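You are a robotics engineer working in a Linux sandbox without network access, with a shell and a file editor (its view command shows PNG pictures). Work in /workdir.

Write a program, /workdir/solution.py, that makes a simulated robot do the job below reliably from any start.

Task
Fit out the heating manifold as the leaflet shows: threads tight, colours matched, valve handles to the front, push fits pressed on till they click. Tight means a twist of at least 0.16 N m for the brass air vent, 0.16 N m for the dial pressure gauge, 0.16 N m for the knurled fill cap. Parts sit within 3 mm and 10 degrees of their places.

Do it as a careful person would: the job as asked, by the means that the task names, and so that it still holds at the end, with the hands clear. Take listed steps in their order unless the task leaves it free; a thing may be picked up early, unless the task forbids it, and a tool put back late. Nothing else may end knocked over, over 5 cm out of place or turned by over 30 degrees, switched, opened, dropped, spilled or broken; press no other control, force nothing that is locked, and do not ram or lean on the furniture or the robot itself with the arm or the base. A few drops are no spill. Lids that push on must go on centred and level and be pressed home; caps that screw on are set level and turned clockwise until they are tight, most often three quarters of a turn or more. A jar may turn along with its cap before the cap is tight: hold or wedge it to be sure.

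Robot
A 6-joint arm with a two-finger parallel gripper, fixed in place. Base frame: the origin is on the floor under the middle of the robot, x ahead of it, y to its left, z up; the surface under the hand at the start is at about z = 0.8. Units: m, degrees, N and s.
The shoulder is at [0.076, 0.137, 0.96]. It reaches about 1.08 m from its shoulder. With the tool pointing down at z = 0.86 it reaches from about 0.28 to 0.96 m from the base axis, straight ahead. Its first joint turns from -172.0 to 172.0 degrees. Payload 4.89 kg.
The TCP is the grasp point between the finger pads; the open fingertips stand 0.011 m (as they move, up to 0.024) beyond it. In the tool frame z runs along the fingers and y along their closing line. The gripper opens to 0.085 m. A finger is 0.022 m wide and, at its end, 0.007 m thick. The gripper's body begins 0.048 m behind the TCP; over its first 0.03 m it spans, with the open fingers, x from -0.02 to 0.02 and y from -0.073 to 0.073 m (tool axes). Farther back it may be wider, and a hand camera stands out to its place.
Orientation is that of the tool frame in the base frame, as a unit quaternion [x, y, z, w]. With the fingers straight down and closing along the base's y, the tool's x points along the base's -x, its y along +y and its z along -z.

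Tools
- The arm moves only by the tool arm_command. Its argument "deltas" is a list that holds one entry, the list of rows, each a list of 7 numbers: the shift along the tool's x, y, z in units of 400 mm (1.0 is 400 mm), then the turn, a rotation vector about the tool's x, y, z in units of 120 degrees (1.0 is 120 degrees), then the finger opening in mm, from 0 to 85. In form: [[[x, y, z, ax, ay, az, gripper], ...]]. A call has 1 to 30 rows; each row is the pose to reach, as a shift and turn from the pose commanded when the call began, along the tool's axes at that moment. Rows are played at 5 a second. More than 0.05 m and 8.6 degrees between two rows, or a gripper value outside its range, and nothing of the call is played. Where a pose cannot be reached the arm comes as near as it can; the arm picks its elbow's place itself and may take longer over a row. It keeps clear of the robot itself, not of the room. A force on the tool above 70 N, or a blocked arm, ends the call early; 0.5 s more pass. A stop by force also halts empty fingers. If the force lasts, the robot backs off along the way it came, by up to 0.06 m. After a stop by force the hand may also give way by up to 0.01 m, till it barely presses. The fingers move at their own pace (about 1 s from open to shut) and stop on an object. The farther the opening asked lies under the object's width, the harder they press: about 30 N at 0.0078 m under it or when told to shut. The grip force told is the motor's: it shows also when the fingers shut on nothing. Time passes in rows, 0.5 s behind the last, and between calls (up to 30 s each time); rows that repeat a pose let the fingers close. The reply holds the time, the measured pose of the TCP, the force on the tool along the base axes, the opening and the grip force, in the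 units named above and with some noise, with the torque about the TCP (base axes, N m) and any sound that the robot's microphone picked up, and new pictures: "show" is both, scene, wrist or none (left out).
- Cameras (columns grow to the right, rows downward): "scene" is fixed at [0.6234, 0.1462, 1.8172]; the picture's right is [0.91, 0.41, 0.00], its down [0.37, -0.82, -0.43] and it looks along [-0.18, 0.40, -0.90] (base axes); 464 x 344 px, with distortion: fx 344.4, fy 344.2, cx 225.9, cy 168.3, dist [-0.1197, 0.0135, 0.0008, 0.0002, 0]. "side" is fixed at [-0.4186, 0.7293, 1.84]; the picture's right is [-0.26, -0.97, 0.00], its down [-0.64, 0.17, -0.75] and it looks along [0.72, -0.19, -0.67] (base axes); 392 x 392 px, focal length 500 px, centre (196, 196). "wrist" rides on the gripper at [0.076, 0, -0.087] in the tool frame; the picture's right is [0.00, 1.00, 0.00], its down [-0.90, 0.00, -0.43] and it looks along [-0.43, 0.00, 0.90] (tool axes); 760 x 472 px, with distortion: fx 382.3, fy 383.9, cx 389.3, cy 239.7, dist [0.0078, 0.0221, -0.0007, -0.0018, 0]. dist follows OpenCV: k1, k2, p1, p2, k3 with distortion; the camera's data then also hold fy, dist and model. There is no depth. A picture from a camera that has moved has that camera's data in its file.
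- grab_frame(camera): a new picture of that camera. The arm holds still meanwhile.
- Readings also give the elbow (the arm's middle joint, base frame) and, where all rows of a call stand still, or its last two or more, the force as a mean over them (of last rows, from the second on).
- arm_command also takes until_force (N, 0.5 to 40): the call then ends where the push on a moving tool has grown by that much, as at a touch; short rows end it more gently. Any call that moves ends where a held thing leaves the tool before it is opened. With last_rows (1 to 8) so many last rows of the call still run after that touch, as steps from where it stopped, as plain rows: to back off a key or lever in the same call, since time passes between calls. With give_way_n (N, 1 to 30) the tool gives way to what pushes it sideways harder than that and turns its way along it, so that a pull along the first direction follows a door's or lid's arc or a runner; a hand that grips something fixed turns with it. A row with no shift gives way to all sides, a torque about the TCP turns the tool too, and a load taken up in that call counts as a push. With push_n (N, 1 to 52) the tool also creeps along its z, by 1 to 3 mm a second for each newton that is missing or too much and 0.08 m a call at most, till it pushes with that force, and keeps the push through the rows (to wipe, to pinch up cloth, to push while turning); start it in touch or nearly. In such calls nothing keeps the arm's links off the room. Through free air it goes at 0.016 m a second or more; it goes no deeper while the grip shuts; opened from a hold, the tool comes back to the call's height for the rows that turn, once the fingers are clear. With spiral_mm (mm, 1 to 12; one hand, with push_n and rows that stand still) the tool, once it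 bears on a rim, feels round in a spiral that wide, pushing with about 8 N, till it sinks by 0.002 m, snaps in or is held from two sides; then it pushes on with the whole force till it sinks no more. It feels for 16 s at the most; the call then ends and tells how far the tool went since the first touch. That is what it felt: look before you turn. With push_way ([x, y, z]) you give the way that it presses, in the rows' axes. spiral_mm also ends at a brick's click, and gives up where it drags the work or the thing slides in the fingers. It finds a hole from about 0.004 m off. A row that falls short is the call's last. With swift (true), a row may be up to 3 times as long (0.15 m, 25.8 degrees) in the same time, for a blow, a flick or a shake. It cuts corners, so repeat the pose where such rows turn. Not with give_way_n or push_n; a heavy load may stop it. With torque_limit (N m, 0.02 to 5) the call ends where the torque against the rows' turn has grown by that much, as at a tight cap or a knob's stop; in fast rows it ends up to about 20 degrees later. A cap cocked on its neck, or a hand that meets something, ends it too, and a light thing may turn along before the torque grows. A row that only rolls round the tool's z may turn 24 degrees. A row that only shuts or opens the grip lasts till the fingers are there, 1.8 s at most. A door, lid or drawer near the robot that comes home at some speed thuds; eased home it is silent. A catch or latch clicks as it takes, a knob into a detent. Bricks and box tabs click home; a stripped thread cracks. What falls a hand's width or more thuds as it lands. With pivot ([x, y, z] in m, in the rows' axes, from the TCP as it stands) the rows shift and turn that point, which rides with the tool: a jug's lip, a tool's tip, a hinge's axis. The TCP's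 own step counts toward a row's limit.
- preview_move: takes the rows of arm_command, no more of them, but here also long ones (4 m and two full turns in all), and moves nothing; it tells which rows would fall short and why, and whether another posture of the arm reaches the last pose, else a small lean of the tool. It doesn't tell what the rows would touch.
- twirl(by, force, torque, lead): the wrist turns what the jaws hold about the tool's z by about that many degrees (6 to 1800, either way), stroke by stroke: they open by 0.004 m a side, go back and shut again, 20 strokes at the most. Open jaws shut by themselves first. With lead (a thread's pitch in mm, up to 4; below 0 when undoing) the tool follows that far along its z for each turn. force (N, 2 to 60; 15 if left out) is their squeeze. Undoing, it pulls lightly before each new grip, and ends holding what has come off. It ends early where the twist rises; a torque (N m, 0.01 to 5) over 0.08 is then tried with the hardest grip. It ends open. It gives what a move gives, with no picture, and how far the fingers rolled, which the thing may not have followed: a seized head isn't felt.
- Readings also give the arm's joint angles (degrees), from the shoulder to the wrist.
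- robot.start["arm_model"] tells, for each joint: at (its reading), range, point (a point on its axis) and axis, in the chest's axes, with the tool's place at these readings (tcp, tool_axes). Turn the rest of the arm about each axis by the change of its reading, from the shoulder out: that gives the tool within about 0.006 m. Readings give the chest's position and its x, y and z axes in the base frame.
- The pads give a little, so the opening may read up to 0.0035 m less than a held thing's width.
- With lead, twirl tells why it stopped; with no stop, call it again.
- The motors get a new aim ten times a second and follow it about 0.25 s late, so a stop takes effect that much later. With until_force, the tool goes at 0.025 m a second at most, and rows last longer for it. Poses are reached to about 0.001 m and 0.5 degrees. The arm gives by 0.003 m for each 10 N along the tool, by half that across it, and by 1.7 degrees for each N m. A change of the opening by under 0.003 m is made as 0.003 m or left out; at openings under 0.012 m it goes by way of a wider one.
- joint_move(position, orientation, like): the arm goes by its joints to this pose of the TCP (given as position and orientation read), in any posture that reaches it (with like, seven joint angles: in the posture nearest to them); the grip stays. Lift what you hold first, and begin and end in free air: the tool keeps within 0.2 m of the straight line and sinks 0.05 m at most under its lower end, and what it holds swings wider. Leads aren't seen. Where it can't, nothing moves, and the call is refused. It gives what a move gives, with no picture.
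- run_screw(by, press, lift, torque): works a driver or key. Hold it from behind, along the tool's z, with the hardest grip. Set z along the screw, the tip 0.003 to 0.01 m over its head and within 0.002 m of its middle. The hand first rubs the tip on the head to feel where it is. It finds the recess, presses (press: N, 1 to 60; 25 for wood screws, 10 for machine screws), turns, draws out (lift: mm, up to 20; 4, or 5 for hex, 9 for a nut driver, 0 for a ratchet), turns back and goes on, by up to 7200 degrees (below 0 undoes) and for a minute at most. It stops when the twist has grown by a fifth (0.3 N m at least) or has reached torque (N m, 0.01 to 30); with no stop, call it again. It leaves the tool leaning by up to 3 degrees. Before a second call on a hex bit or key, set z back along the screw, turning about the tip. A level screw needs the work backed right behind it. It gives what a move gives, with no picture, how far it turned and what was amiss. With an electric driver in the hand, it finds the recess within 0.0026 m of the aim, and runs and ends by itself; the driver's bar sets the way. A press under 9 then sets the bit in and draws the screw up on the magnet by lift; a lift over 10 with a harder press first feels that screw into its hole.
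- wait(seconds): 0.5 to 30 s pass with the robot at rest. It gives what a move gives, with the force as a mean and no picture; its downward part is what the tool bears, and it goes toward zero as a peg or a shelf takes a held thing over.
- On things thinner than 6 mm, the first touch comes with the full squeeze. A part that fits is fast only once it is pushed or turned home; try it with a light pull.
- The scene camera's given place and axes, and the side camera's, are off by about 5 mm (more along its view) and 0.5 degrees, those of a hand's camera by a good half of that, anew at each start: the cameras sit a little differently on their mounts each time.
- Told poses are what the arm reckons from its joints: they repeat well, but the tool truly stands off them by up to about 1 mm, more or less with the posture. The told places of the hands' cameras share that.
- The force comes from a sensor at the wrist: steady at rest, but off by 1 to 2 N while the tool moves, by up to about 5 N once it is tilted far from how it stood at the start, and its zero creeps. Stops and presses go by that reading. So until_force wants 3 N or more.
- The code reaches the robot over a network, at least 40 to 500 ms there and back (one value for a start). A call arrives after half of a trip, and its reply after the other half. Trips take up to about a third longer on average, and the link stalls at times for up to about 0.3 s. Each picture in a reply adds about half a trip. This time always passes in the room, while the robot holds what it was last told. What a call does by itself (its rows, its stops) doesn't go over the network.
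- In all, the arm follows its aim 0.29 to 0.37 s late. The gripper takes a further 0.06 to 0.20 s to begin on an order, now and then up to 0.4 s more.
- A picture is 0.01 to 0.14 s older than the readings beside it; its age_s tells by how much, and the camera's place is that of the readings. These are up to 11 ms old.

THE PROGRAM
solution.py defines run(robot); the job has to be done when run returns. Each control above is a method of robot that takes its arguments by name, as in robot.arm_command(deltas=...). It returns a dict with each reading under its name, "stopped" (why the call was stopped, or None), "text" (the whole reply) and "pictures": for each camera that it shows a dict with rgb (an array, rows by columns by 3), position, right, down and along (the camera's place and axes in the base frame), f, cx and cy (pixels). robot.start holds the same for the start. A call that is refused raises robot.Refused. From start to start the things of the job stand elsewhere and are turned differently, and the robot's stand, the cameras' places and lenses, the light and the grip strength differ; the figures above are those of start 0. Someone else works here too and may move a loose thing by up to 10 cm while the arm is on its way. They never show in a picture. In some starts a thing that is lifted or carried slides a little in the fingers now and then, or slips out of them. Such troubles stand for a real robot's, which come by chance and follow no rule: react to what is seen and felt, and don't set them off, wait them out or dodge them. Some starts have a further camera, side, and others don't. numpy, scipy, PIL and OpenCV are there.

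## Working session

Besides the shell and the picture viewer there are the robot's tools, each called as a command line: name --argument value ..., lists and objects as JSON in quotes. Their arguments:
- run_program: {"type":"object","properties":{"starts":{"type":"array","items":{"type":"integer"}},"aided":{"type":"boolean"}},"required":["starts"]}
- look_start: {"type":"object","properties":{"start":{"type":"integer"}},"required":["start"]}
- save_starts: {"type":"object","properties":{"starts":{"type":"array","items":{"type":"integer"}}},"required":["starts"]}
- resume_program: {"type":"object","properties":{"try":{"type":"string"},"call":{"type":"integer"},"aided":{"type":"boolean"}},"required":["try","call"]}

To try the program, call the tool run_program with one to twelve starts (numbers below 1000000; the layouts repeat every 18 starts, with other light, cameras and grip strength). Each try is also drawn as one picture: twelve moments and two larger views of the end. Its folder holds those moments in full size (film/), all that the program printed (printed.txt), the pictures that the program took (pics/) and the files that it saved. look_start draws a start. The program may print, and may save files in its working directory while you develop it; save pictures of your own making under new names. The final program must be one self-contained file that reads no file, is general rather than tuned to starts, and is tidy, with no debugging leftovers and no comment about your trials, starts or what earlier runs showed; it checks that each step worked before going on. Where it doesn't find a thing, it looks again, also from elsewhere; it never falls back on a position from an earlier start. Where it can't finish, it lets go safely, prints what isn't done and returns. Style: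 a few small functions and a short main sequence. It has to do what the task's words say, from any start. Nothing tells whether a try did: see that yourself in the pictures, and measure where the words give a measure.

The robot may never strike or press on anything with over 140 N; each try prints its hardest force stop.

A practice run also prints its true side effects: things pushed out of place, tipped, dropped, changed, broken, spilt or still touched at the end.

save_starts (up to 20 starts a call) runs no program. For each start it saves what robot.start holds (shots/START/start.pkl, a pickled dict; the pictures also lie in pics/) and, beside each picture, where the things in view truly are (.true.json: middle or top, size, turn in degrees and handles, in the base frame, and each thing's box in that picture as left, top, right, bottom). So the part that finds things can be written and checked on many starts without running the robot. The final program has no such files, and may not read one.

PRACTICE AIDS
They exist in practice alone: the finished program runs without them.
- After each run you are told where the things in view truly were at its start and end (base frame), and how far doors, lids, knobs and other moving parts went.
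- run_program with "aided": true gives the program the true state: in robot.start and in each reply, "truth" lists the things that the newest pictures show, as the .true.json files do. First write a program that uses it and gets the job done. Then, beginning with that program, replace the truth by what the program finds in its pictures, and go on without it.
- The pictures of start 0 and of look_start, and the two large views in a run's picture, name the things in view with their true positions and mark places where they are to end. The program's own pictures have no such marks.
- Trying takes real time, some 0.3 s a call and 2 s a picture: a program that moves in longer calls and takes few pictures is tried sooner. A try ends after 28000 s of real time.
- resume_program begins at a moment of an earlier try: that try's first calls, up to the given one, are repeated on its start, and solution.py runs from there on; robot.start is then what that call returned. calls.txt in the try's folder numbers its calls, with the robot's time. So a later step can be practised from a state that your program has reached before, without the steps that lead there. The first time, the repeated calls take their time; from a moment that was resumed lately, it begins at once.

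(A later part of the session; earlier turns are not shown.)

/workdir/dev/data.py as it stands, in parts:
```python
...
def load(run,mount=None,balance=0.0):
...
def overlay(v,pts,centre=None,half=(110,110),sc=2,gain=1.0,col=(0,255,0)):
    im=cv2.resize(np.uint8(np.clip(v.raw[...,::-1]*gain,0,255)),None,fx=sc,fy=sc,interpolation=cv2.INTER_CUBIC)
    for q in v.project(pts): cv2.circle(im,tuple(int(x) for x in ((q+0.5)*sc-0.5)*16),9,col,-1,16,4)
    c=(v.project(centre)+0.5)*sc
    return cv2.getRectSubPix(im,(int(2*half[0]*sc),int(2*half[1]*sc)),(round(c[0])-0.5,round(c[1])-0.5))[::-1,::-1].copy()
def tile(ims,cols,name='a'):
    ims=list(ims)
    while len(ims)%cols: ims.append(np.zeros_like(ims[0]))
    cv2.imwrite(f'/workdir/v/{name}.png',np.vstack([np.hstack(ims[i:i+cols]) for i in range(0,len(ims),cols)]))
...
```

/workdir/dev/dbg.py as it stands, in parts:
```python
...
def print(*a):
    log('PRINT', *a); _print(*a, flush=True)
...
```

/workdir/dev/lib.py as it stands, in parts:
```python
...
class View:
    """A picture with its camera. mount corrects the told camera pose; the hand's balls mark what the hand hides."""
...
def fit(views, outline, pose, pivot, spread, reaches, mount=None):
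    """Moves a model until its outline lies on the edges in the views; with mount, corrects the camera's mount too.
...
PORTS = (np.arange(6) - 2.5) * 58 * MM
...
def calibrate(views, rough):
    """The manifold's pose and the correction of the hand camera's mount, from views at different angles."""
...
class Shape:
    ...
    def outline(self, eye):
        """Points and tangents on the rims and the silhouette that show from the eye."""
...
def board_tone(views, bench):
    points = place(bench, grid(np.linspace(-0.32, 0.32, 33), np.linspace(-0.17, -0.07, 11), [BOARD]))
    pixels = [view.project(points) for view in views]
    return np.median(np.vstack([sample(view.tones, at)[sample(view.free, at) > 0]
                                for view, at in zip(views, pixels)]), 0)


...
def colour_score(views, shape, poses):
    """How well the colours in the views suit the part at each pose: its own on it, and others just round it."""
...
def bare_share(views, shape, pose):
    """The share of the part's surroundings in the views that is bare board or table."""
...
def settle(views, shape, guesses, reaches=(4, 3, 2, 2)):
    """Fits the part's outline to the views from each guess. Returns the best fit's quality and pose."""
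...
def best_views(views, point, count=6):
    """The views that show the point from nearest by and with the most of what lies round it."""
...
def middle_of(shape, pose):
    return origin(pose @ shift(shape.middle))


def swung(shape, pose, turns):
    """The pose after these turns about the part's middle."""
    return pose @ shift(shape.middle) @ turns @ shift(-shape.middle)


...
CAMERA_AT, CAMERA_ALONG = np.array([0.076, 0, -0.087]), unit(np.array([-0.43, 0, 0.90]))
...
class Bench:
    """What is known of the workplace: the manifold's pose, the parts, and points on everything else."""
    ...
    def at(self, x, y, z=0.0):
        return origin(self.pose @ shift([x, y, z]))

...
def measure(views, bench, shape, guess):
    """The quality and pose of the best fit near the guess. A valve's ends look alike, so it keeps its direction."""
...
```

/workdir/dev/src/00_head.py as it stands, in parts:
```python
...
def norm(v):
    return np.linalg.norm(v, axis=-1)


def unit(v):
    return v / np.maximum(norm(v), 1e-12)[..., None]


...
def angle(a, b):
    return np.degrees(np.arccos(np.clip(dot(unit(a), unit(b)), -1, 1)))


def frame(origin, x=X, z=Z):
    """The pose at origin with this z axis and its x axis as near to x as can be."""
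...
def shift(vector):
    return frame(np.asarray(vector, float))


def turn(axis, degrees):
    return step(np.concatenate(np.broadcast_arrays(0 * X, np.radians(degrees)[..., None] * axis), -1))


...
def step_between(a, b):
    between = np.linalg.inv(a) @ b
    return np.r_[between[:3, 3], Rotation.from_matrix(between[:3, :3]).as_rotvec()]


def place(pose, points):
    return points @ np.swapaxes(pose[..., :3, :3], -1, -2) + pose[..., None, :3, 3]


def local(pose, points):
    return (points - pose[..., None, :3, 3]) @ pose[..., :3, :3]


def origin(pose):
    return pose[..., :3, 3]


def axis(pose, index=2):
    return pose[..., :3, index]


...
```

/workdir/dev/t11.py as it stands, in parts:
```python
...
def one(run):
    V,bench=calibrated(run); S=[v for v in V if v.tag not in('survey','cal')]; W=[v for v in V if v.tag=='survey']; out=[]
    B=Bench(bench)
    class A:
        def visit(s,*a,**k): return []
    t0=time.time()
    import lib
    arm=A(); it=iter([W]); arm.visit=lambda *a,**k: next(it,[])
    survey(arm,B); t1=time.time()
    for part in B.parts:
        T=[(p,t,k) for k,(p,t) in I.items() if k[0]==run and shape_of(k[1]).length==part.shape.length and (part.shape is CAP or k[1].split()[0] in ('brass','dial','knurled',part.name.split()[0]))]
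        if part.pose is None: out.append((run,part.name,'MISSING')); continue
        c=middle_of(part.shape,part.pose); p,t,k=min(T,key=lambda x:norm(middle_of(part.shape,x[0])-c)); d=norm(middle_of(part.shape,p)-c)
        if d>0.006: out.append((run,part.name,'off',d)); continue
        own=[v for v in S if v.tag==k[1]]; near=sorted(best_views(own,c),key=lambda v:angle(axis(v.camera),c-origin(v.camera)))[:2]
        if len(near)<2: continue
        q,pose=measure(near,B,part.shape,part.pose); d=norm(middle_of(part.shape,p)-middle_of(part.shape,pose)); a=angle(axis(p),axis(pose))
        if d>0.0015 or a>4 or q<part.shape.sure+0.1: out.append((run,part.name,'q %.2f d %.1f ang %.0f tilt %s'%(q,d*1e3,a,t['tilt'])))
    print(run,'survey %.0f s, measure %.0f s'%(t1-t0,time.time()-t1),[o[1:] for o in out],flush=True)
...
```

run_program --starts '[141,142,135,138,129,140,139,130]' --aided false

```text
start 141: the program ran to its end; ended at 1192 s after 422 calls; force stops 0; side effects: none; picture: runs/020_start141/film.png
truly, at the start (base frame, m): brass air vent middle [0.31, 0.838, 0.825], turned 67.0 degrees; dial pressure gauge middle [0.384, 0.551, 0.822], turned 73.0 degrees; knurled fill cap middle [0.431, 0.444, 0.808], turned 69.0 degrees; red push fit valve middle [0.372, 0.814, 0.839], turned -45.0 degrees; blue push fit valve middle [0.422, 0.864, 0.839], turned -45.0 degrees; yellow push fit valve middle [0.323, 0.765, 0.839], turned -45.0 degrees; red banded pipe tail middle [0.781, 0.492, 0.854], turned -45.0 degrees; blue banded pipe tail middle [0.703, 0.414, 0.854], turned -45.0 degrees; yellow banded pipe tail middle [0.742, 0.453, 0.854], turned -45.0 degrees; white push fit cap middle [0.47, 0.518, 0.822], turned 44.0 degrees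; white push fit cap middle [0.602, 0.381, 0.822], turned 21.0 degrees; white push fit cap middle [0.643, 0.321, 0.822], turned 160.0 degrees; oak moulding middle [0.785, 0.234, 0.84], turned -45.0 degrees; glue gun switch middle [0.968, 0.163, 0.949], turned to -8.0 degrees (shut -8.0, open 8.0); glue gun trigger middle [0.951, 0.168, 0.885], slid to -0.0 (shut 0.0, open 0.012); green block battery middle [0.792, 0.326, 0.808], turned -45.0 degrees
truly, at the end (base frame, m): brass air vent middle [0.459, 0.736, 0.903], turned -76.0 degrees; dial pressure gauge middle [0.623, 0.572, 0.891], turned -9.0 degrees; knurled fill cap middle [0.665, 0.531, 0.881], turned 18.0 degrees; red push fit valve middle [0.496, 0.691, 0.903], turned -45.0 degrees; blue push fit valve middle [0.537, 0.65, 0.903], turned -46.0 degrees; yellow push fit valve middle [0.578, 0.609, 0.903], turned -45.0 degrees; red banded pipe tail middle [0.5, 0.695, 0.958], turned -58.0 degrees; blue banded pipe tail middle [0.541, 0.654, 0.958], turned -25.0 degrees; yellow banded pipe tail middle [0.582, 0.613, 0.958], turned -33.0 degrees; white push fit cap middle [0.541, 0.654, 0.996], turned 48.0 degrees; white push fit cap middle [0.5, 0.695, 0.996], turned 54.0 degrees; white push fit cap middle [0.582, 0.613, 0.996], turned 159.0 degrees; heating manifold middle [0.562, 0.633, 0.851], turned -45.0 degrees; manifold kit board middle [0.537, 0.608, 0.819], turned -45.0 degrees; manifold leaflet middle [0.723, 0.804, 0.933], turned -44.0 degrees; arbor press ram middle [0.923, 0.527, 0.99], slid to -0.0 (shut 0.0, open 0.04)
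truly, parts that move: glue gun switch turns from -8 (shut) to 8 (open) degrees: -8 at the start, -8 to -8 on the way, -8 at the end; glue gun trigger slides from 0 (shut) to 12 (open) mm: -0 at the start, -0 to -0 on the way, -0 at the end; arbor press ram slides from 0 (shut) to 40 (open) mm: -0 at the start, -0 to -0 on the way, -0 at the end; drill driver chuck turns from 0 (shut) to 360 (open) degrees: -0 at the start, -0 to -0 on the way, -0 at the end; drill driver battery release button slides from 0 (shut) to 4 (open) mm: -0 at the start, -0 to -0 on the way, -0 at the end; arbor press lever turns from 0 (shut) to 100 (open) degrees: -0 at the start, -0 to -0 on the way, -0 at the end; smoke detector test button slides from 0 (shut) to 4 (open) mm: -0 at the start, -0 to -0 on the way, -0 at the end; drill driver trigger slides from 0 (shut) to 8 (open) mm: -0 at the start, -0 to -0 on the way, -0 at the end
The manifold is fitted out.

start 142: the program ran to its end; ended at 1245 s after 423 calls; force stops 0; side effects: none; picture: runs/020_start142/film.png
truly, at the start (base frame, m): brass air vent middle [0.224, 0.743, 0.825], turned 27.0 degrees; dial pressure gauge middle [0.332, 0.544, 0.833], turned -45.0 degrees; knurled fill cap middle [0.433, 0.43, 0.817], turned -130.0 degrees; red push fit valve middle [0.302, 0.743, 0.839], turned -45.0 degrees; blue push fit valve middle [0.351, 0.793, 0.839], turned -45.0 degrees; yellow push fit valve middle [0.252, 0.694, 0.839], turned -45.0 degrees; red banded pipe tail middle [0.711, 0.421, 0.854], turned -45.0 degrees; blue banded pipe tail middle [0.633, 0.343, 0.854], turned -45.0 degrees; yellow banded pipe tail middle [0.672, 0.382, 0.854], turned -45.0 degrees; white push fit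 cap middle [0.334, 0.346, 0.813], turned -126.0 degrees; white push fit cap middle [0.499, 0.313, 0.822], turned -71.0 degrees; white push fit cap middle [0.657, 0.281, 0.822], turned -65.0 degrees; oak moulding middle [0.714, 0.163, 0.84], turned -45.0 degrees; green block battery middle [0.721, 0.255, 0.808], turned -45.0 degrees; arbor press ram middle [0.852, 0.456, 0.99], slid to -0.0 (shut 0.0, open 0.04); smoke detector test button middle [0.798, 0.26, 0.834], slid to -0.0 (shut 0.0, open 0.004)
truly, at the end (base frame, m): brass air vent middle [0.389, 0.665, 0.903], turned -136.0 degrees; dial pressure gauge middle [0.553, 0.501, 0.891], turned 35.0 degrees; knurled fill cap middle [0.593, 0.459, 0.881], turned -169.0 degrees; red push fit valve middle [0.426, 0.62, 0.903], turned -44.0 degrees; blue push fit valve middle [0.466, 0.578, 0.903], turned -45.0 degrees; yellow push fit valve middle [0.507, 0.537, 0.903], turned -45.0 degrees; red banded pipe tail middle [0.43, 0.624, 0.958], turned -3.0 degrees; blue banded pipe tail middle [0.471, 0.583, 0.958], turned -56.0 degrees; yellow banded pipe tail middle [0.512, 0.542, 0.958], turned -43.0 degrees; white push fit cap middle [0.511, 0.542, 0.997], turned -117.0 degrees; white push fit cap middle [0.43, 0.624, 0.996], turned -47.0 degrees; white push fit cap middle [0.471, 0.583, 0.996], turned 54.0 degrees; heating manifold middle [0.491, 0.562, 0.851], turned -45.0 degrees; manifold kit board middle [0.467, 0.538, 0.819], turned -45.0 degrees; manifold leaflet middle [0.646, 0.731, 0.933], turned -45.0 degrees; drill driver chuck middle [0.231, 0.882, 1.007], turned to -0.0 degrees (shut 0.0, open 360.0)
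truly, parts that move: arbor press ram slides from 0 (shut) to 40 (open) mm: -0 at the start, -0 to -0 on the way, -0 at the end; smoke detector test button slides from 0 (shut) to 4 (open) mm: -0 at the start, -0 to -0 on the way, -0 at the end; drill driver chuck turns from 0 (shut) to 360 (open) degrees: -0 at the start, -0 to -0 on the way, -0 at the end; drill driver battery release button slides from 0 (shut) to 4 (open) mm: -0 at the start, -0 to -0 on the way, -0 at the end; arbor press lever turns from 0 (shut) to 100 (open) degrees: -0 at the start, -0 to -0 on the way, -0 at the end; glue gun switch turns from -8 (shut) to 8 (open) degrees: -8 at the start, -8 to -8 on the way, -8 at the end; glue gun trigger slides from 0 (shut) to 12 (open) mm: -0 at the start, -0 to -0 on the way, -0 at the end; drill driver trigger slides from 0 (shut) to 8 (open) mm: -0 at the start, -0 to -0 on the way, -0 at the end
The manifold is fitted out.

start 135: the program ran to its end; ended at 1374 s after 432 calls; force stops 0; side effects: none; picture: runs/020_start135/film.png
truly, at the start (base frame, m): brass air vent middle [0.09, 0.85, 0.816], turned 98.0 degrees; dial pressure gauge middle [0.276, 0.514, 0.831], turned -86.0 degrees; knurled fill cap middle [0.376, 0.448, 0.817], turned -40.0 degrees; red push fit valve middle [0.231, 0.743, 0.839], turned -45.0 degrees; blue push fit valve middle [0.281, 0.793, 0.839], turned -45.0 degrees; yellow push fit valve middle [0.182, 0.694, 0.839], turned -45.0 degrees; red banded pipe tail middle [0.64, 0.421, 0.854], turned -45.0 degrees; blue banded pipe tail middle [0.562, 0.343, 0.854], turned -45.0 degrees; yellow banded pipe tail middle [0.601, 0.382, 0.854], turned -45.0 degrees; white push fit cap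 middle [0.366, 0.313, 0.813], turned -171.0 degrees; white push fit cap middle [0.435, 0.274, 0.812], turned 137.0 degrees; white push fit cap middle [0.456, 0.194, 0.813], turned -161.0 degrees; heating manifold middle [0.421, 0.562, 0.851], turned -45.0 degrees; manifold kit board middle [0.396, 0.537, 0.819], turned -45.0 degrees
truly, at the end (base frame, m): brass air vent middle [0.318, 0.665, 0.903], turned -114.0 degrees; dial pressure gauge middle [0.483, 0.501, 0.891], turned -134.0 degrees; knurled fill cap middle [0.524, 0.46, 0.881], turned -99.0 degrees; red push fit valve middle [0.355, 0.62, 0.903], turned -43.0 degrees; blue push fit valve middle [0.397, 0.578, 0.903], turned -41.0 degrees; yellow push fit valve middle [0.437, 0.538, 0.903], turned -44.0 degrees; red banded pipe tail middle [0.36, 0.624, 0.958], turned -65.0 degrees; blue banded pipe tail middle [0.401, 0.583, 0.958], turned -29.0 degrees; yellow banded pipe tail middle [0.442, 0.542, 0.958], turned -48.0 degrees; white push fit cap middle [0.401, 0.583, 0.996], turned -152.0 degrees; white push fit cap middle [0.442, 0.542, 0.996], turned 54.0 degrees; white push fit cap middle [0.36, 0.624, 0.996], turned 148.0 degrees; heating manifold middle [0.421, 0.562, 0.851], turned -45.0 degrees; manifold kit board middle [0.396, 0.538, 0.819], turned -45.0 degrees; manifold leaflet middle [0.588, 0.731, 0.933], turned -45.0 degrees; drill driver chuck middle [0.161, 0.882, 1.007], turned to -0.0 degrees (shut 0.0, open 360.0)
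truly, parts that move: arbor press ram slides from 0 (shut) to 40 (open) mm: -0 at the start, -0 to -0 on the way, -0 at the end; drill driver chuck turns from 0 (shut) to 360 (open) degrees: -0 at the start, -0 to -0 on the way, -0 at the end; drill driver battery release button slides from 0 (shut) to 4 (open) mm: -0 at the start, -0 to -0 on the way, -0 at the end; arbor press lever turns from 0 (shut) to 100 (open) degrees: -0 at the start, -0 to -0 on the way, -0 at the end; glue gun switch turns from -8 (shut) to 8 (open) degrees: -8 at the start, -8 to -8 on the way, -8 at the end; smoke detector test button slides from 0 (shut) to 4 (open) mm: -0 at the start, -0 to -0 on the way, -0 at the end; glue gun trigger slides from 0 (shut) to 12 (open) mm: -0 at the start, -0 to -0 on the way, -0 at the end; drill driver trigger slides from 0 (shut) to 8 (open) mm: -0 at the start, -0 to -0 on the way, -0 at the end
The manifold is fitted out.

start 138: the program ran to its end; ended at 1453 s after 508 calls; force stops 0; side effects: none; picture: runs/020_start138/film.png
truly, at the start (base frame, m): brass air vent middle [0.415, 0.726, 0.825], turned -3.0 degrees; dial pressure gauge middle [0.513, 0.462, 0.831], turned 168.0 degrees; knurled fill cap middle [0.581, 0.306, 0.817], turned -47.0 degrees; red push fit valve middle [0.443, 0.672, 0.839], turned -45.0 degrees; blue push fit valve middle [0.466, 0.738, 0.82], turned 163.0 degrees; yellow push fit valve middle [0.394, 0.623, 0.839], turned -45.0 degrees; red banded pipe tail middle [0.852, 0.35, 0.854], turned -45.0 degrees; blue banded pipe tail middle [0.774, 0.272, 0.854], turned -45.0 degrees; yellow banded pipe tail middle [0.813, 0.311, 0.854], turned -45.0 degrees; white push fit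 cap middle [0.5, 0.314, 0.813], turned 39.0 degrees; white push fit cap middle [0.702, 0.305, 0.822], turned -104.0 degrees; white push fit cap middle [0.794, 0.141, 0.812], turned 48.0 degrees; drill driver chuck middle [0.373, 0.811, 1.007], turned to -0.0 degrees (shut 0.0, open 360.0); drill driver trigger middle [0.44, 0.878, 0.959], slid to -0.0 (shut 0.0, open 0.008); blue crew t-shirt middle [0.231, 0.886, 0.845], its own corners (two of the hem, then the upper outer ends) [[0.16, 0.804, 0.808], [0.234, 0.898, 0.801], [0.204, 0.767, 0.801], [0.138, 0.877, 0.801]], the middle of its top edge [0.344, 0.953, 0.803], 11% lying open; drill driver middle [0.449, 0.887, 0.944], turned 135.0 degrees
truly, at the end (base frame, m): brass air vent middle [0.531, 0.594, 0.903], turned -122.0 degrees; dial pressure gauge middle [0.695, 0.43, 0.891], turned 170.0 degrees; knurled fill cap middle [0.736, 0.389, 0.881], turned -88.0 degrees; red push fit valve middle [0.567, 0.549, 0.903], turned -47.0 degrees; blue push fit valve middle [0.608, 0.508, 0.903], turned -44.0 degrees; yellow push fit valve middle [0.649, 0.467, 0.903], turned -45.0 degrees; red banded pipe tail middle [0.572, 0.553, 0.958], turned -43.0 degrees; blue banded pipe tail middle [0.613, 0.512, 0.958], turned -35.0 degrees; yellow banded pipe tail middle [0.654, 0.472, 0.958], turned -45.0 degrees; white push fit cap middle [0.572, 0.553, 0.996], turned 44.0 degrees; white push fit cap middle [0.613, 0.512, 0.996], turned -104.0 degrees; white push fit cap middle [0.654, 0.472, 0.996], turned 79.0 degrees; heating manifold middle [0.633, 0.492, 0.851], turned -45.0 degrees; manifold kit board middle [0.608, 0.467, 0.819], turned -45.0 degrees; manifold leaflet middle [0.8, 0.654, 0.933], turned -46.0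 degrees; arbor press ram middle [0.993, 0.385, 0.99], slid to -0.0 (shut 0.0, open 0.04)
truly, parts that move: drill driver chuck turns from 0 (shut) to 360 (open) degrees: -0 at the start, -0 to -0 on the way, -0 at the end; drill driver trigger slides from 0 (shut) to 8 (open) mm: -0 at the start, -0 to -0 on the way, -0 at the end; arbor press ram slides from 0 (shut) to 40 (open) mm: -0 at the start, -0 to -0 on the way, -0 at the end; arbor press lever turns from 0 (shut) to 100 (open) degrees: -0 at the start, -0 to -0 on the way, -0 at the end; glue gun switch turns from -8 (shut) to 8 (open) degrees: -8 at the start, -8 to -8 on the way, -8 at the end; smoke detector test button slides from 0 (shut) to 4 (open) mm: -0 at the start, -0 to -0 on the way, -0 at the end; glue gun trigger slides from 0 (shut) to 12 (open) mm: -0 at the start, -0 to -0 on the way, -0 at the end; drill driver direction switch slides from 0 (shut) to 8 (open) mm: 0 at the start, 0 to 0 on the way, 0 at the end
blue valve: it did not click
The manifold is fitted out.

start 129: the program ran to its end; ended at 1658 s after 507 calls; force stops 0; side effects: none; picture: runs/020_start129/film.png
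truly, at the start (base frame, m): brass air vent middle [0.244, 0.371, 0.816], turned -133.0 degrees; dial pressure gauge middle [0.213, 0.549, 0.822], turned -42.0 degrees; knurled fill cap middle [0.509, 0.396, 0.817], turned -29.0 degrees; red push fit valve middle [0.321, 0.693, 0.822], turned 22.0 degrees; blue push fit valve middle [0.387, 0.757, 0.839], turned -45.0 degrees; yellow push fit valve middle [0.288, 0.658, 0.839], turned -45.0 degrees; red banded pipe tail middle [0.746, 0.385, 0.854], turned -45.0 degrees; blue banded pipe tail middle [0.668, 0.308, 0.854], turned -45.0 degrees; yellow banded pipe tail middle [0.707, 0.346, 0.854], turned -45.0 degrees; white push fit cap middle [0.412, 0.333, 0.813], turned -6.0 degrees; white push fit cap middle [0.574, 0.303, 0.822], turned -45.0 degrees; white push fit cap middle [0.587, 0.245, 0.822], turned -9.0 degrees; oak moulding middle [0.75, 0.127, 0.84], turned -45.0 degrees; glue gun switch middle [0.933, 0.057, 0.949], turned to -8.0 degrees (shut -8.0, open 8.0); glue gun trigger middle [0.916, 0.061, 0.885], slid to -0.0 (shut 0.0, open 0.012); green block battery middle [0.757, 0.219, 0.808], turned -45.0 degrees
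truly, at the end (base frame, m): brass air vent middle [0.425, 0.63, 0.903], turned 123.0 degrees; dial pressure gauge middle [0.588, 0.465, 0.891], turned -51.0 degrees; knurled fill cap middle [0.629, 0.424, 0.881], turned -63.0 degrees; red push fit valve middle [0.462, 0.584, 0.903], turned -41.0 degrees; blue push fit valve middle [0.502, 0.543, 0.903], turned -45.0 degrees; yellow push fit valve middle [0.543, 0.502, 0.903], turned -45.0 degrees; red banded pipe tail middle [0.466, 0.589, 0.958], turned 73.0 degrees; blue banded pipe tail middle [0.507, 0.547, 0.958], turned -52.0 degrees; yellow banded pipe tail middle [0.548, 0.506, 0.958], turned -17.0 degrees; white push fit cap middle [0.548, 0.506, 0.996], turned 14.0 degrees; white push fit cap middle [0.507, 0.547, 0.996], turned -21.0 degrees; white push fit cap middle [0.466, 0.589, 0.997], turned -48.0 degrees; heating manifold middle [0.527, 0.527, 0.851], turned -45.0 degrees; manifold kit board middle [0.502, 0.502, 0.819], turned -45.0 degrees; manifold leaflet middle [0.716, 0.668, 0.933], turned -45.0 degrees; arbor press ram middle [0.887, 0.421, 0.99], slid to -0.0 (shut 0.0, open 0.04)
truly, parts that move: glue gun switch turns from -8 (shut) to 8 (open) degrees: -8 at the start, -8 to -8 on the way, -8 at the end; glue gun trigger slides from 0 (shut) to 12 (open) mm: -0 at the start, -0 to -0 on the way, -0 at the end; drill driver chuck turns from 0 (shut) to 360 (open) degrees: -0 at the start, -0 to -0 on the way, -0 at the end; arbor press ram slides from 0 (shut) to 40 (open) mm: -0 at the start, -0 to -0 on the way, -0 at the end; drill driver trigger slides from 0 (shut) to 8 (open) mm: -0 at the start, -0 to -0 on the way, -0 at the end; drill driver battery release button slides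 from 0 (shut) to 4 (open) mm: -0 at the start, -0 to -0 on the way, -0 at the end; arbor press lever turns from 0 (shut) to 100 (open) degrees: -0 at the start, -0 to -0 on the way, -0 at the end; smoke detector test button slides from 0 (shut) to 4 (open) mm: -0 at the start, -0 to -0 on the way, -0 at the end
red valve: it did not click
The manifold is fitted out.

start 140: the program ran to its end; ended at 1276 s after 456 calls; force stops 0; side effects: none; picture: runs/020_start140/film.png
truly, at the start (base frame, m): brass air vent middle [0.307, 0.63, 0.825], turned -88.0 degrees; dial pressure gauge middle [0.312, 0.528, 0.817], turned 32.0 degrees; knurled fill cap middle [0.398, 0.465, 0.813], turned -14.0 degrees; red push fit valve middle [0.373, 0.743, 0.839], turned -45.0 degrees; blue push fit valve middle [0.422, 0.793, 0.839], turned -45.0 degrees; yellow push fit valve middle [0.323, 0.694, 0.839], turned -45.0 degrees; red banded pipe tail middle [0.781, 0.421, 0.854], turned -45.0 degrees; blue banded pipe tail middle [0.704, 0.343, 0.854], turned -45.0 degrees; yellow banded pipe tail middle [0.742, 0.382, 0.854], turned -45.0 degrees; white push fit cap middle [0.524, 0.383, 0.822], turned -89.0 degrees; white push fit cap middle [0.626, 0.365, 0.822], turned 40.0 degrees; white push fit cap middle [0.571, 0.279, 0.812], turned -59.0 degrees
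truly, at the end (base frame, m): brass air vent middle [0.46, 0.664, 0.903], turned -153.0 degrees; dial pressure gauge middle [0.624, 0.5, 0.891], turned 54.0 degrees; knurled fill cap middle [0.665, 0.459, 0.881], turned -70.0 degrees; red push fit valve middle [0.497, 0.619, 0.903], turned -43.0 degrees; blue push fit valve middle [0.538, 0.577, 0.903], turned -41.0 degrees; yellow push fit valve middle [0.578, 0.536, 0.903], turned -44.0 degrees; red banded pipe tail middle [0.501, 0.623, 0.958], turned -80.0 degrees; blue banded pipe tail middle [0.542, 0.582, 0.958], turned -33.0 degrees; yellow banded pipe tail middle [0.583, 0.541, 0.958], turned -29.0 degrees; white push fit cap middle [0.542, 0.582, 0.996], turned -105.0 degrees; white push fit cap middle [0.583, 0.541, 0.996], turned 41.0 degrees; white push fit cap middle [0.501, 0.623, 0.996], turned 129.0 degrees; heating manifold middle [0.562, 0.561, 0.851], turned -45.0 degrees; manifold kit board middle [0.537, 0.537, 0.819], turned -45.0 degrees; manifold leaflet middle [0.738, 0.697, 0.933], turned -45.0 degrees; arbor press ram middle [0.923, 0.456, 0.99], slid to -0.0 (shut 0.0, open 0.04)
truly, parts that move: drill driver chuck turns from 0 (shut) to 360 (open) degrees: -0 at the start, -0 to -0 on the way, -0 at the end; arbor press ram slides from 0 (shut) to 40 (open) mm: -0 at the start, -0 to -0 on the way, -0 at the end; drill driver battery release button slides from 0 (shut) to 4 (open) mm: -0 at the start, -0 to -0 on the way, -0 at the end; arbor press lever turns from 0 (shut) to 100 (open) degrees: -0 at the start, -0 to -0 on the way, -0 at the end; glue gun switch turns from -8 (shut) to 8 (open) degrees: -8 at the start, -8 to -8 on the way, -8 at the end; smoke detector test button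 slides from 0 (shut) to 4 (open) mm: -0 at the start, -0 to -0 on the way, -0 at the end; glue gun trigger slides from 0 (shut) to 12 (open) mm: -0 at the start, -0 to -0 on the way, -0 at the end; drill driver trigger slides from 0 (shut) to 8 (open) mm: -0 at the start, -0 to -0 on the way, -0 at the end
The manifold is fitted out.

start 139: the program ran to its end; ended at 4096 s after 1689 calls; force stops 0; side effects: none; picture: runs/020_start139/film.png
truly, at the start (base frame, m): brass air vent middle [0.367, 0.627, 0.825], turned -42.0 degrees; dial pressure gauge middle [0.277, 0.687, 0.831], turned -90.0 degrees; knurled fill cap middle [0.477, 0.334, 0.808], turned 149.0 degrees; red push fit valve middle [0.372, 0.743, 0.839], turned -45.0 degrees; blue push fit valve middle [0.422, 0.793, 0.839], turned -45.0 degrees; yellow push fit valve middle [0.356, 0.693, 0.822], turned 143.0 degrees; red banded pipe tail middle [0.781, 0.421, 0.854], turned -45.0 degrees; blue banded pipe tail middle [0.703, 0.343, 0.854], turned -45.0 degrees; yellow banded pipe tail middle [0.742, 0.382, 0.854], turned -45.0 degrees; white push fit cap middle [0.384, 0.453, 0.813], turned -125.0 degrees; white push fit cap middle [0.554, 0.255, 0.813], turned -96.0 degrees; white push fit cap middle [0.651, 0.311, 0.822], turned 132.0 degrees; oak moulding middle [0.785, 0.163, 0.84], turned -45.0 degrees
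truly, at the end (base frame, m): brass air vent middle [0.46, 0.665, 0.903], turned -130.0 degrees; dial pressure gauge middle [0.624, 0.501, 0.891], turned -19.0 degrees; knurled fill cap middle [0.665, 0.46, 0.881], turned 60.0 degrees; red push fit valve middle [0.497, 0.62, 0.903], turned -45.0 degrees; blue push fit valve middle [0.538, 0.579, 0.903], turned -44.0 degrees; yellow push fit valve middle [0.579, 0.538, 0.903], turned 134.0 degrees; red banded pipe tail middle [0.501, 0.624, 0.958], turned -69.0 degrees; blue banded pipe tail middle [0.542, 0.584, 0.958], turned -32.0 degrees; yellow banded pipe tail middle [0.742, 0.382, 0.854], turned -45.0 degrees; white push fit cap middle [0.384, 0.453, 0.813], turned -125.0 degrees; white push fit cap middle [0.501, 0.624, 0.996], turned -63.0 degrees; white push fit cap middle [0.542, 0.584, 0.996], turned 104.0 degrees; heating manifold middle [0.562, 0.563, 0.851], turned -45.0 degrees; manifold kit board middle [0.537, 0.538, 0.819], turned -45.0 degrees; drill driver chuck middle [0.302, 0.882, 1.007], turned to -0.0 degrees (shut 0.0, open 360.0); manifold leaflet middle [0.746, 0.702, 0.933], turned -45.0 degrees
truly, parts that move: drill driver chuck turns from 0 (shut) to 360 (open) degrees: -0 at the start, -0 to -0 on the way, -0 at the end; arbor press ram slides from 0 (shut) to 40 (open) mm: -0 at the start, -0 to -0 on the way, -0 at the end; drill driver direction switch slides from 0 (shut) to 8 (open) mm: 0 at the start, 0 to 0 on the way, 0 at the end; drill driver battery release button slides from 0 (shut) to 4 (open) mm: -0 at the start, -0 to -0 on the way, -0 at the end; arbor press lever turns from 0 (shut) to 100 (open) degrees: -0 at the start, -0 to -0 on the way, -0 at the end; glue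 gun switch turns from -8 (shut) to 8 (open) degrees: -8 at the start, -8 to -8 on the way, -8 at the end; smoke detector test button slides from 0 (shut) to 4 (open) mm: -0 at the start, -0 to -0 on the way, -0 at the end; glue gun trigger slides from 0 (shut) to 12 (open) mm: -0 at the start, -0 to -0 on the way, -0 at the end
air vent: the fingers met something on their way in
air vent: it slipped out of the fingers
yellow valve: it did not click
yellow valve: it is not where it was seen
yellow valve: it is not where it was seen
yellow valve: it was not found
yellow valve: it was not found
yellow valve: it was not found
yellow valve: it was not found
yellow valve: it was not found
yellow valve: it was not found
yellow valve: it was not found
yellow valve: it was not found
yellow valve: it was not found
yellow valve: it was not found
yellow valve: it was not found
Not done: yellow valve, yellow tail, cap on the yellow tail

start 130: the program ran to its end; ended at 1419 s after 518 calls; force stops 0; side effects: none; picture: runs/020_start130/film.png
truly, at the start (base frame, m): brass air vent middle [0.427, 0.735, 0.825], turned 173.0 degrees; dial pressure gauge middle [0.405, 0.419, 0.831], turned 104.0 degrees; knurled fill cap middle [0.56, 0.301, 0.817], turned 171.0 degrees; red push fit valve middle [0.408, 0.637, 0.839], turned -45.0 degrees; blue push fit valve middle [0.457, 0.687, 0.839], turned -45.0 degrees; yellow push fit valve middle [0.358, 0.588, 0.839], turned -45.0 degrees; red banded pipe tail middle [0.817, 0.315, 0.854], turned -45.0 degrees; blue banded pipe tail middle [0.739, 0.237, 0.854], turned -45.0 degrees; yellow banded pipe tail middle [0.778, 0.276, 0.854], turned -45.0 degrees; white push fit cap middle [0.49, 0.268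, 0.813], turned 168.0 degrees; white push fit cap middle [0.684, 0.241, 0.822], turned 150.0 degrees; white push fit cap middle [0.717, 0.075, 0.812], turned -164.0 degrees; heating manifold middle [0.597, 0.456, 0.851], turned -45.0 degrees; manifold kit board middle [0.573, 0.432, 0.819], turned -45.0 degrees
truly, at the end (base frame, m): brass air vent middle [0.495, 0.559, 0.903], turned -126.0 degrees; dial pressure gauge middle [0.659, 0.395, 0.891], turned 115.0 degrees; knurled fill cap middle [0.7, 0.354, 0.881], turned 130.0 degrees; red push fit valve middle [0.532, 0.513, 0.903], turned -43.0 degrees; blue push fit valve middle [0.573, 0.472, 0.903], turned -43.0 degrees; yellow push fit valve middle [0.614, 0.431, 0.903], turned -44.0 degrees; red banded pipe tail middle [0.536, 0.518, 0.958], turned -8.0 degrees; blue banded pipe tail middle [0.577, 0.477, 0.958], turned -27.0 degrees; yellow banded pipe tail middle [0.618, 0.436, 0.958], turned -60.0 degrees; white push fit cap middle [0.618, 0.436, 0.997], turned -119.0 degrees; white push fit cap middle [0.577, 0.477, 0.996], turned -151.0 degrees; white push fit cap middle [0.536, 0.517, 0.996], turned -137.0 degrees; heating manifold middle [0.597, 0.456, 0.851], turned -45.0 degrees; manifold kit board middle [0.573, 0.432, 0.819], turned -45.0 degrees; manifold leaflet middle [0.747, 0.622, 0.933], turned -45.0 degrees; drill driver chuck middle [0.337, 0.776, 1.007], turned to -0.0 degrees (shut 0.0, open 360.0)
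truly, parts that move: arbor press ram slides from 0 (shut) to 40 (open) mm: -0 at the start, -0 to -0 on the way, -0 at the end; drill driver chuck turns from 0 (shut) to 360 (open) degrees: -0 at the start, -0 to -0 on the way, -0 at the end; drill driver battery release button slides from 0 (shut) to 4 (open) mm: -0 at the start, -0 to -0 on the way, -0 at the end; arbor press lever turns from 0 (shut) to 100 (open) degrees: -0 at the start, -0 to -0 on the way, -0 at the end; glue gun switch turns from -8 (shut) to 8 (open) degrees: -8 at the start, -8 to -8 on the way, -8 at the end; smoke detector test button slides from 0 (shut) to 4 (open) mm: -0 at the start, -0 to -0 on the way, -0 at the end; glue gun trigger slides from 0 (shut) to 12 (open) mm: -0 at the start, -0 to -0 on the way, -0 at the end; drill driver trigger slides from 0 (shut) to 8 (open) mm: -0 at the start, -0 to -0 on the way, -0 at the end
fill cap: the fingers did not get hold of it
fill cap: it is not where it was seen
The manifold is fitted out.
```

```bash
cd /workdir; cd dev; python3 - <<'E'
from data import *
d='/workdir/runs/020_start139'
F=sorted(glob.glob(d+'/pics/*_wrist.png'),key=lambda f:int(os.path.basename(f).split('_')[0]))
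print(len(F), json.load(open(F[5][:-4]+'.json')).keys())
port=np.array([0.583,0.542,0.903]); out=[]
for i,f in enumerate(F[:200]):
    p=json.load(open(f[:-4]+'.json')); o=np.array(p['position']); a=np.array(p['along']); r=port-o
    miss=norm(np.cross(r,unit(a)))
    if miss<0.008: print(i,os.path.basename(f),'range %.3f'%norm(r),'miss %.1f'%(miss*1e3))
E
```

```text
752 dict_keys(['position', 'right', 'down', 'along', 'f', 'cx', 'cy', 'fy', 'dist', 'model', 'age_s'])
127 421_wrist.png range 0.212 miss 6.8
128 423_wrist.png range 0.211 miss 6.6
129 425_wrist.png range 0.212 miss 6.5
131 430_wrist.png range 0.211 miss 7.0
```

```bash
cd /workdir/dev; cat > clean.py <<'E'
from data import *
def pics(run): return sorted(glob.glob('/workdir/runs/'+run+'/pics/*_wrist.png'),key=lambda f:int(os.path.basename(f).split('_')[0]))
CAM=frame(CAMERA_AT,Y,CAMERA_ALONG)
def cview(f,mount=np.eye(4),balance=0.0,opening=.085):
    p=json.load(open(f[:-4]+'.json')); p['rgb']=cv2.imread(f)[...,::-1].copy()
    told=frame(np.array(p['position']),np.array(p['right']),np.array(p['along']))
    v=View(p,mount,balance,told@np.linalg.inv(CAM),opening); v.raw=p['rgb']; return v
def cal(run,centre):
    F=pics(run); V=[cview(f) for f in F[1:8]]
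    pose,mount=calibrate(V,shift([*centre,.8155])@turn(Z,np.array(-45.)))
    return F,Bench(pose),mount,board_tone(V,pose)
E
cat > t38.py <<'E'
from clean import *
np.set_printoptions(precision=2)
F,B,mount,bal=cal('020_start139',(.562,.563))
part=B.parts[5]; shape=part.shape
V=[cview(f,mount,bal) for f in F[127:132]]
guess=swung(shape,B.port(part,part.seat),turn(X,np.array(180)))
tile([overlay(v,place(guess,shape.outline(local(guess,origin(v.camera)[None])[0])[0]),middle_of(shape,guess),(70,80),1.6,1.2) for v in V],5)
for n in (2,5):
    W=best_views(V[:n],middle_of(shape,guess))
    for k in range(2):
        q,p=measure(W,B,shape,guess); print(n,len(W),'%.2f'%q,step_between(guess,p)*np.repeat([1e3,57.3],3),'support %.2f'%fit(W,shape.outline,p,p,np.zeros(6),[2])[2])
for v in V: print('%.2f'%settle([v],shape,[guess])[0],'colour %.2f bare %.2f'%(colour_score([v],shape,guess),bare_share([v],shape,guess)))
E
OMP_NUM_THREADS=1 python3 -u t38.py
```

```text
2 2 0.29 [  0.74  -0.07  52.98   5.21   3.24 -70.9 ] support 0.25
2 2 0.51 [-53.88  -3.13  89.93  83.81  -2.21  66.59] support 0.12
5 5 0.29 [ 68.51 -24.24  95.61   9.72 -99.46 -92.32] support 0.04
5 5 0.26 [-49.11 -36.94  71.07 -35.8   -6.47   7.37] support 0.05
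0.44 colour 0.36 bare 0.16
0.27 colour 0.17 bare 0.21
0.10 colour -0.27 bare 0.19
0.33 colour -0.02 bare 0.38
-0.01 colour -0.80 bare 0.16
```

View /workdir/v/a.png

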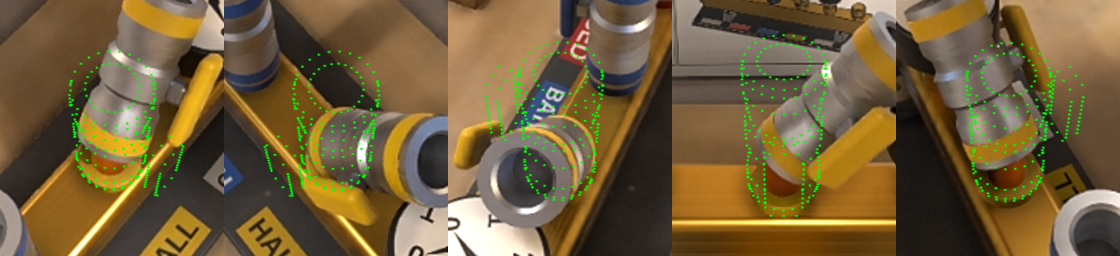

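```bash
cd /workdir/dev; cat > t39.py <<'E'
from clean import *
F,B,mount,bal=cal('020_start139',(.562,.563))
c=B.at(PORTS[3],0,.09); ims=[]
for i in range(108,140):
    v=cview(F[i],mount,bal); r=c-origin(v.camera); 
    print(i,os.path.basename(F[i])[:-10],np.int32(local(B.pose,origin(v.tool)[None])[0]*1e3),'ang %.0f'%angle(r,axis(v.camera)),end=' | ')
for i in (120,121,122,123,124,125,126,132,133,134):
    im=cv2.resize(cv2.imread(F[i]),(304,189),interpolation=cv2.INTER_AREA)[::-1,::-1].copy(); cv2.putText(im,str(i),(3,15),0,.5,(0,255,0)); ims.append(im)
tile(ims,4)
E
OMP_NUM_THREADS=1 python3 -u t39.py; echo; awk '$1>=375 && $1<=424' ../runs/020_start139/calls.txt | awk '{printf "%s:%s ",$1,$2}'
```

```text
108 333 [-269   -4  115] ang 51 | 109 335 [-253   -4  115] ang 80 | 110 338 [-261    0   99] ang 78 | 111 343 [-86   1 151] ang 38 | 112 357 [-57 -52 204] ang 29 | 113 359 [-116  -52  205] ang 22 | 114 361 [-269   64  116] ang 54 | 115 363 [-253   65  117] ang 84 | 116 366 [-262   70  100] ang 62 | 117 371 [-29   0 149] ang 18 | 118 385 [  7 -47 205] ang 14 | 119 387 [-65 -47 205] ang 11 | 120 389 [-239  -58   98] ang 51 | 121 391 [-224  -58   98] ang 77 | 122 393 [-207  -40   94] ang 96 | 123 395 [-230  -93   89] ang 57 | 124 397 [-253  -47   96] ang 47 | 125 400 [-219 -116   75] ang 60 | 126 406 [ 10   2 174] ang 18 | 127 421 [ 21  -6 193] ang 2 | 128 423 [ 37  -5 192] ang 2 | 129 425 [ 54  11 190] ang 2 | 130 428 [ 29 -40 184] ang 3 | 131 430 [  5  12 189] ang 2 | 132 434 [-452 -183  338] ang 56 | 133 436 [-382 -163  343] ang 49 | 134 438 [-309 -137  348] ang 42 | 135 440 [-189 -138  348] ang 32 | 136 442 [ -89 -139  347] ang 23 | 137 444 [  40 -139  348] ang 16 | 138 446 [ 130 -138  348] ang 21 | 139 448 [ 250 -139  347] ang 32 | 
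375:1281.5 376:1286.2 377:1287.6 378:1299.8 379:1304.4 380:1307.1 381:1308.5 382:1310.3 383:1311.8 384:1314.4 385:1316.7 386:1318.9 387:1320.3 388:1322.2 389:1323.6 390:1325.9 391:1327.2 392:1329.2 393:1330.5 394:1332.5 395:1333.7 396:1335.6 397:1336.9 398:1338.8 399:1340.2 400:1342.3 401:1343.6 402:1346.2 403:1348.5 404:1350.5 405:1351.8 406:1354.0 407:1355.3 408:1357.2 409:1358.6 410:1360.8 411:1362.0 412:1364.0 413:1365.3 414:1367.5 415:1368.8 416:1370.8 417:1372.1 418:1374.1 419:1375.4 420:1377.4 421:1378.7 422:1380.5 423:1381.7 424:1383.5 
```

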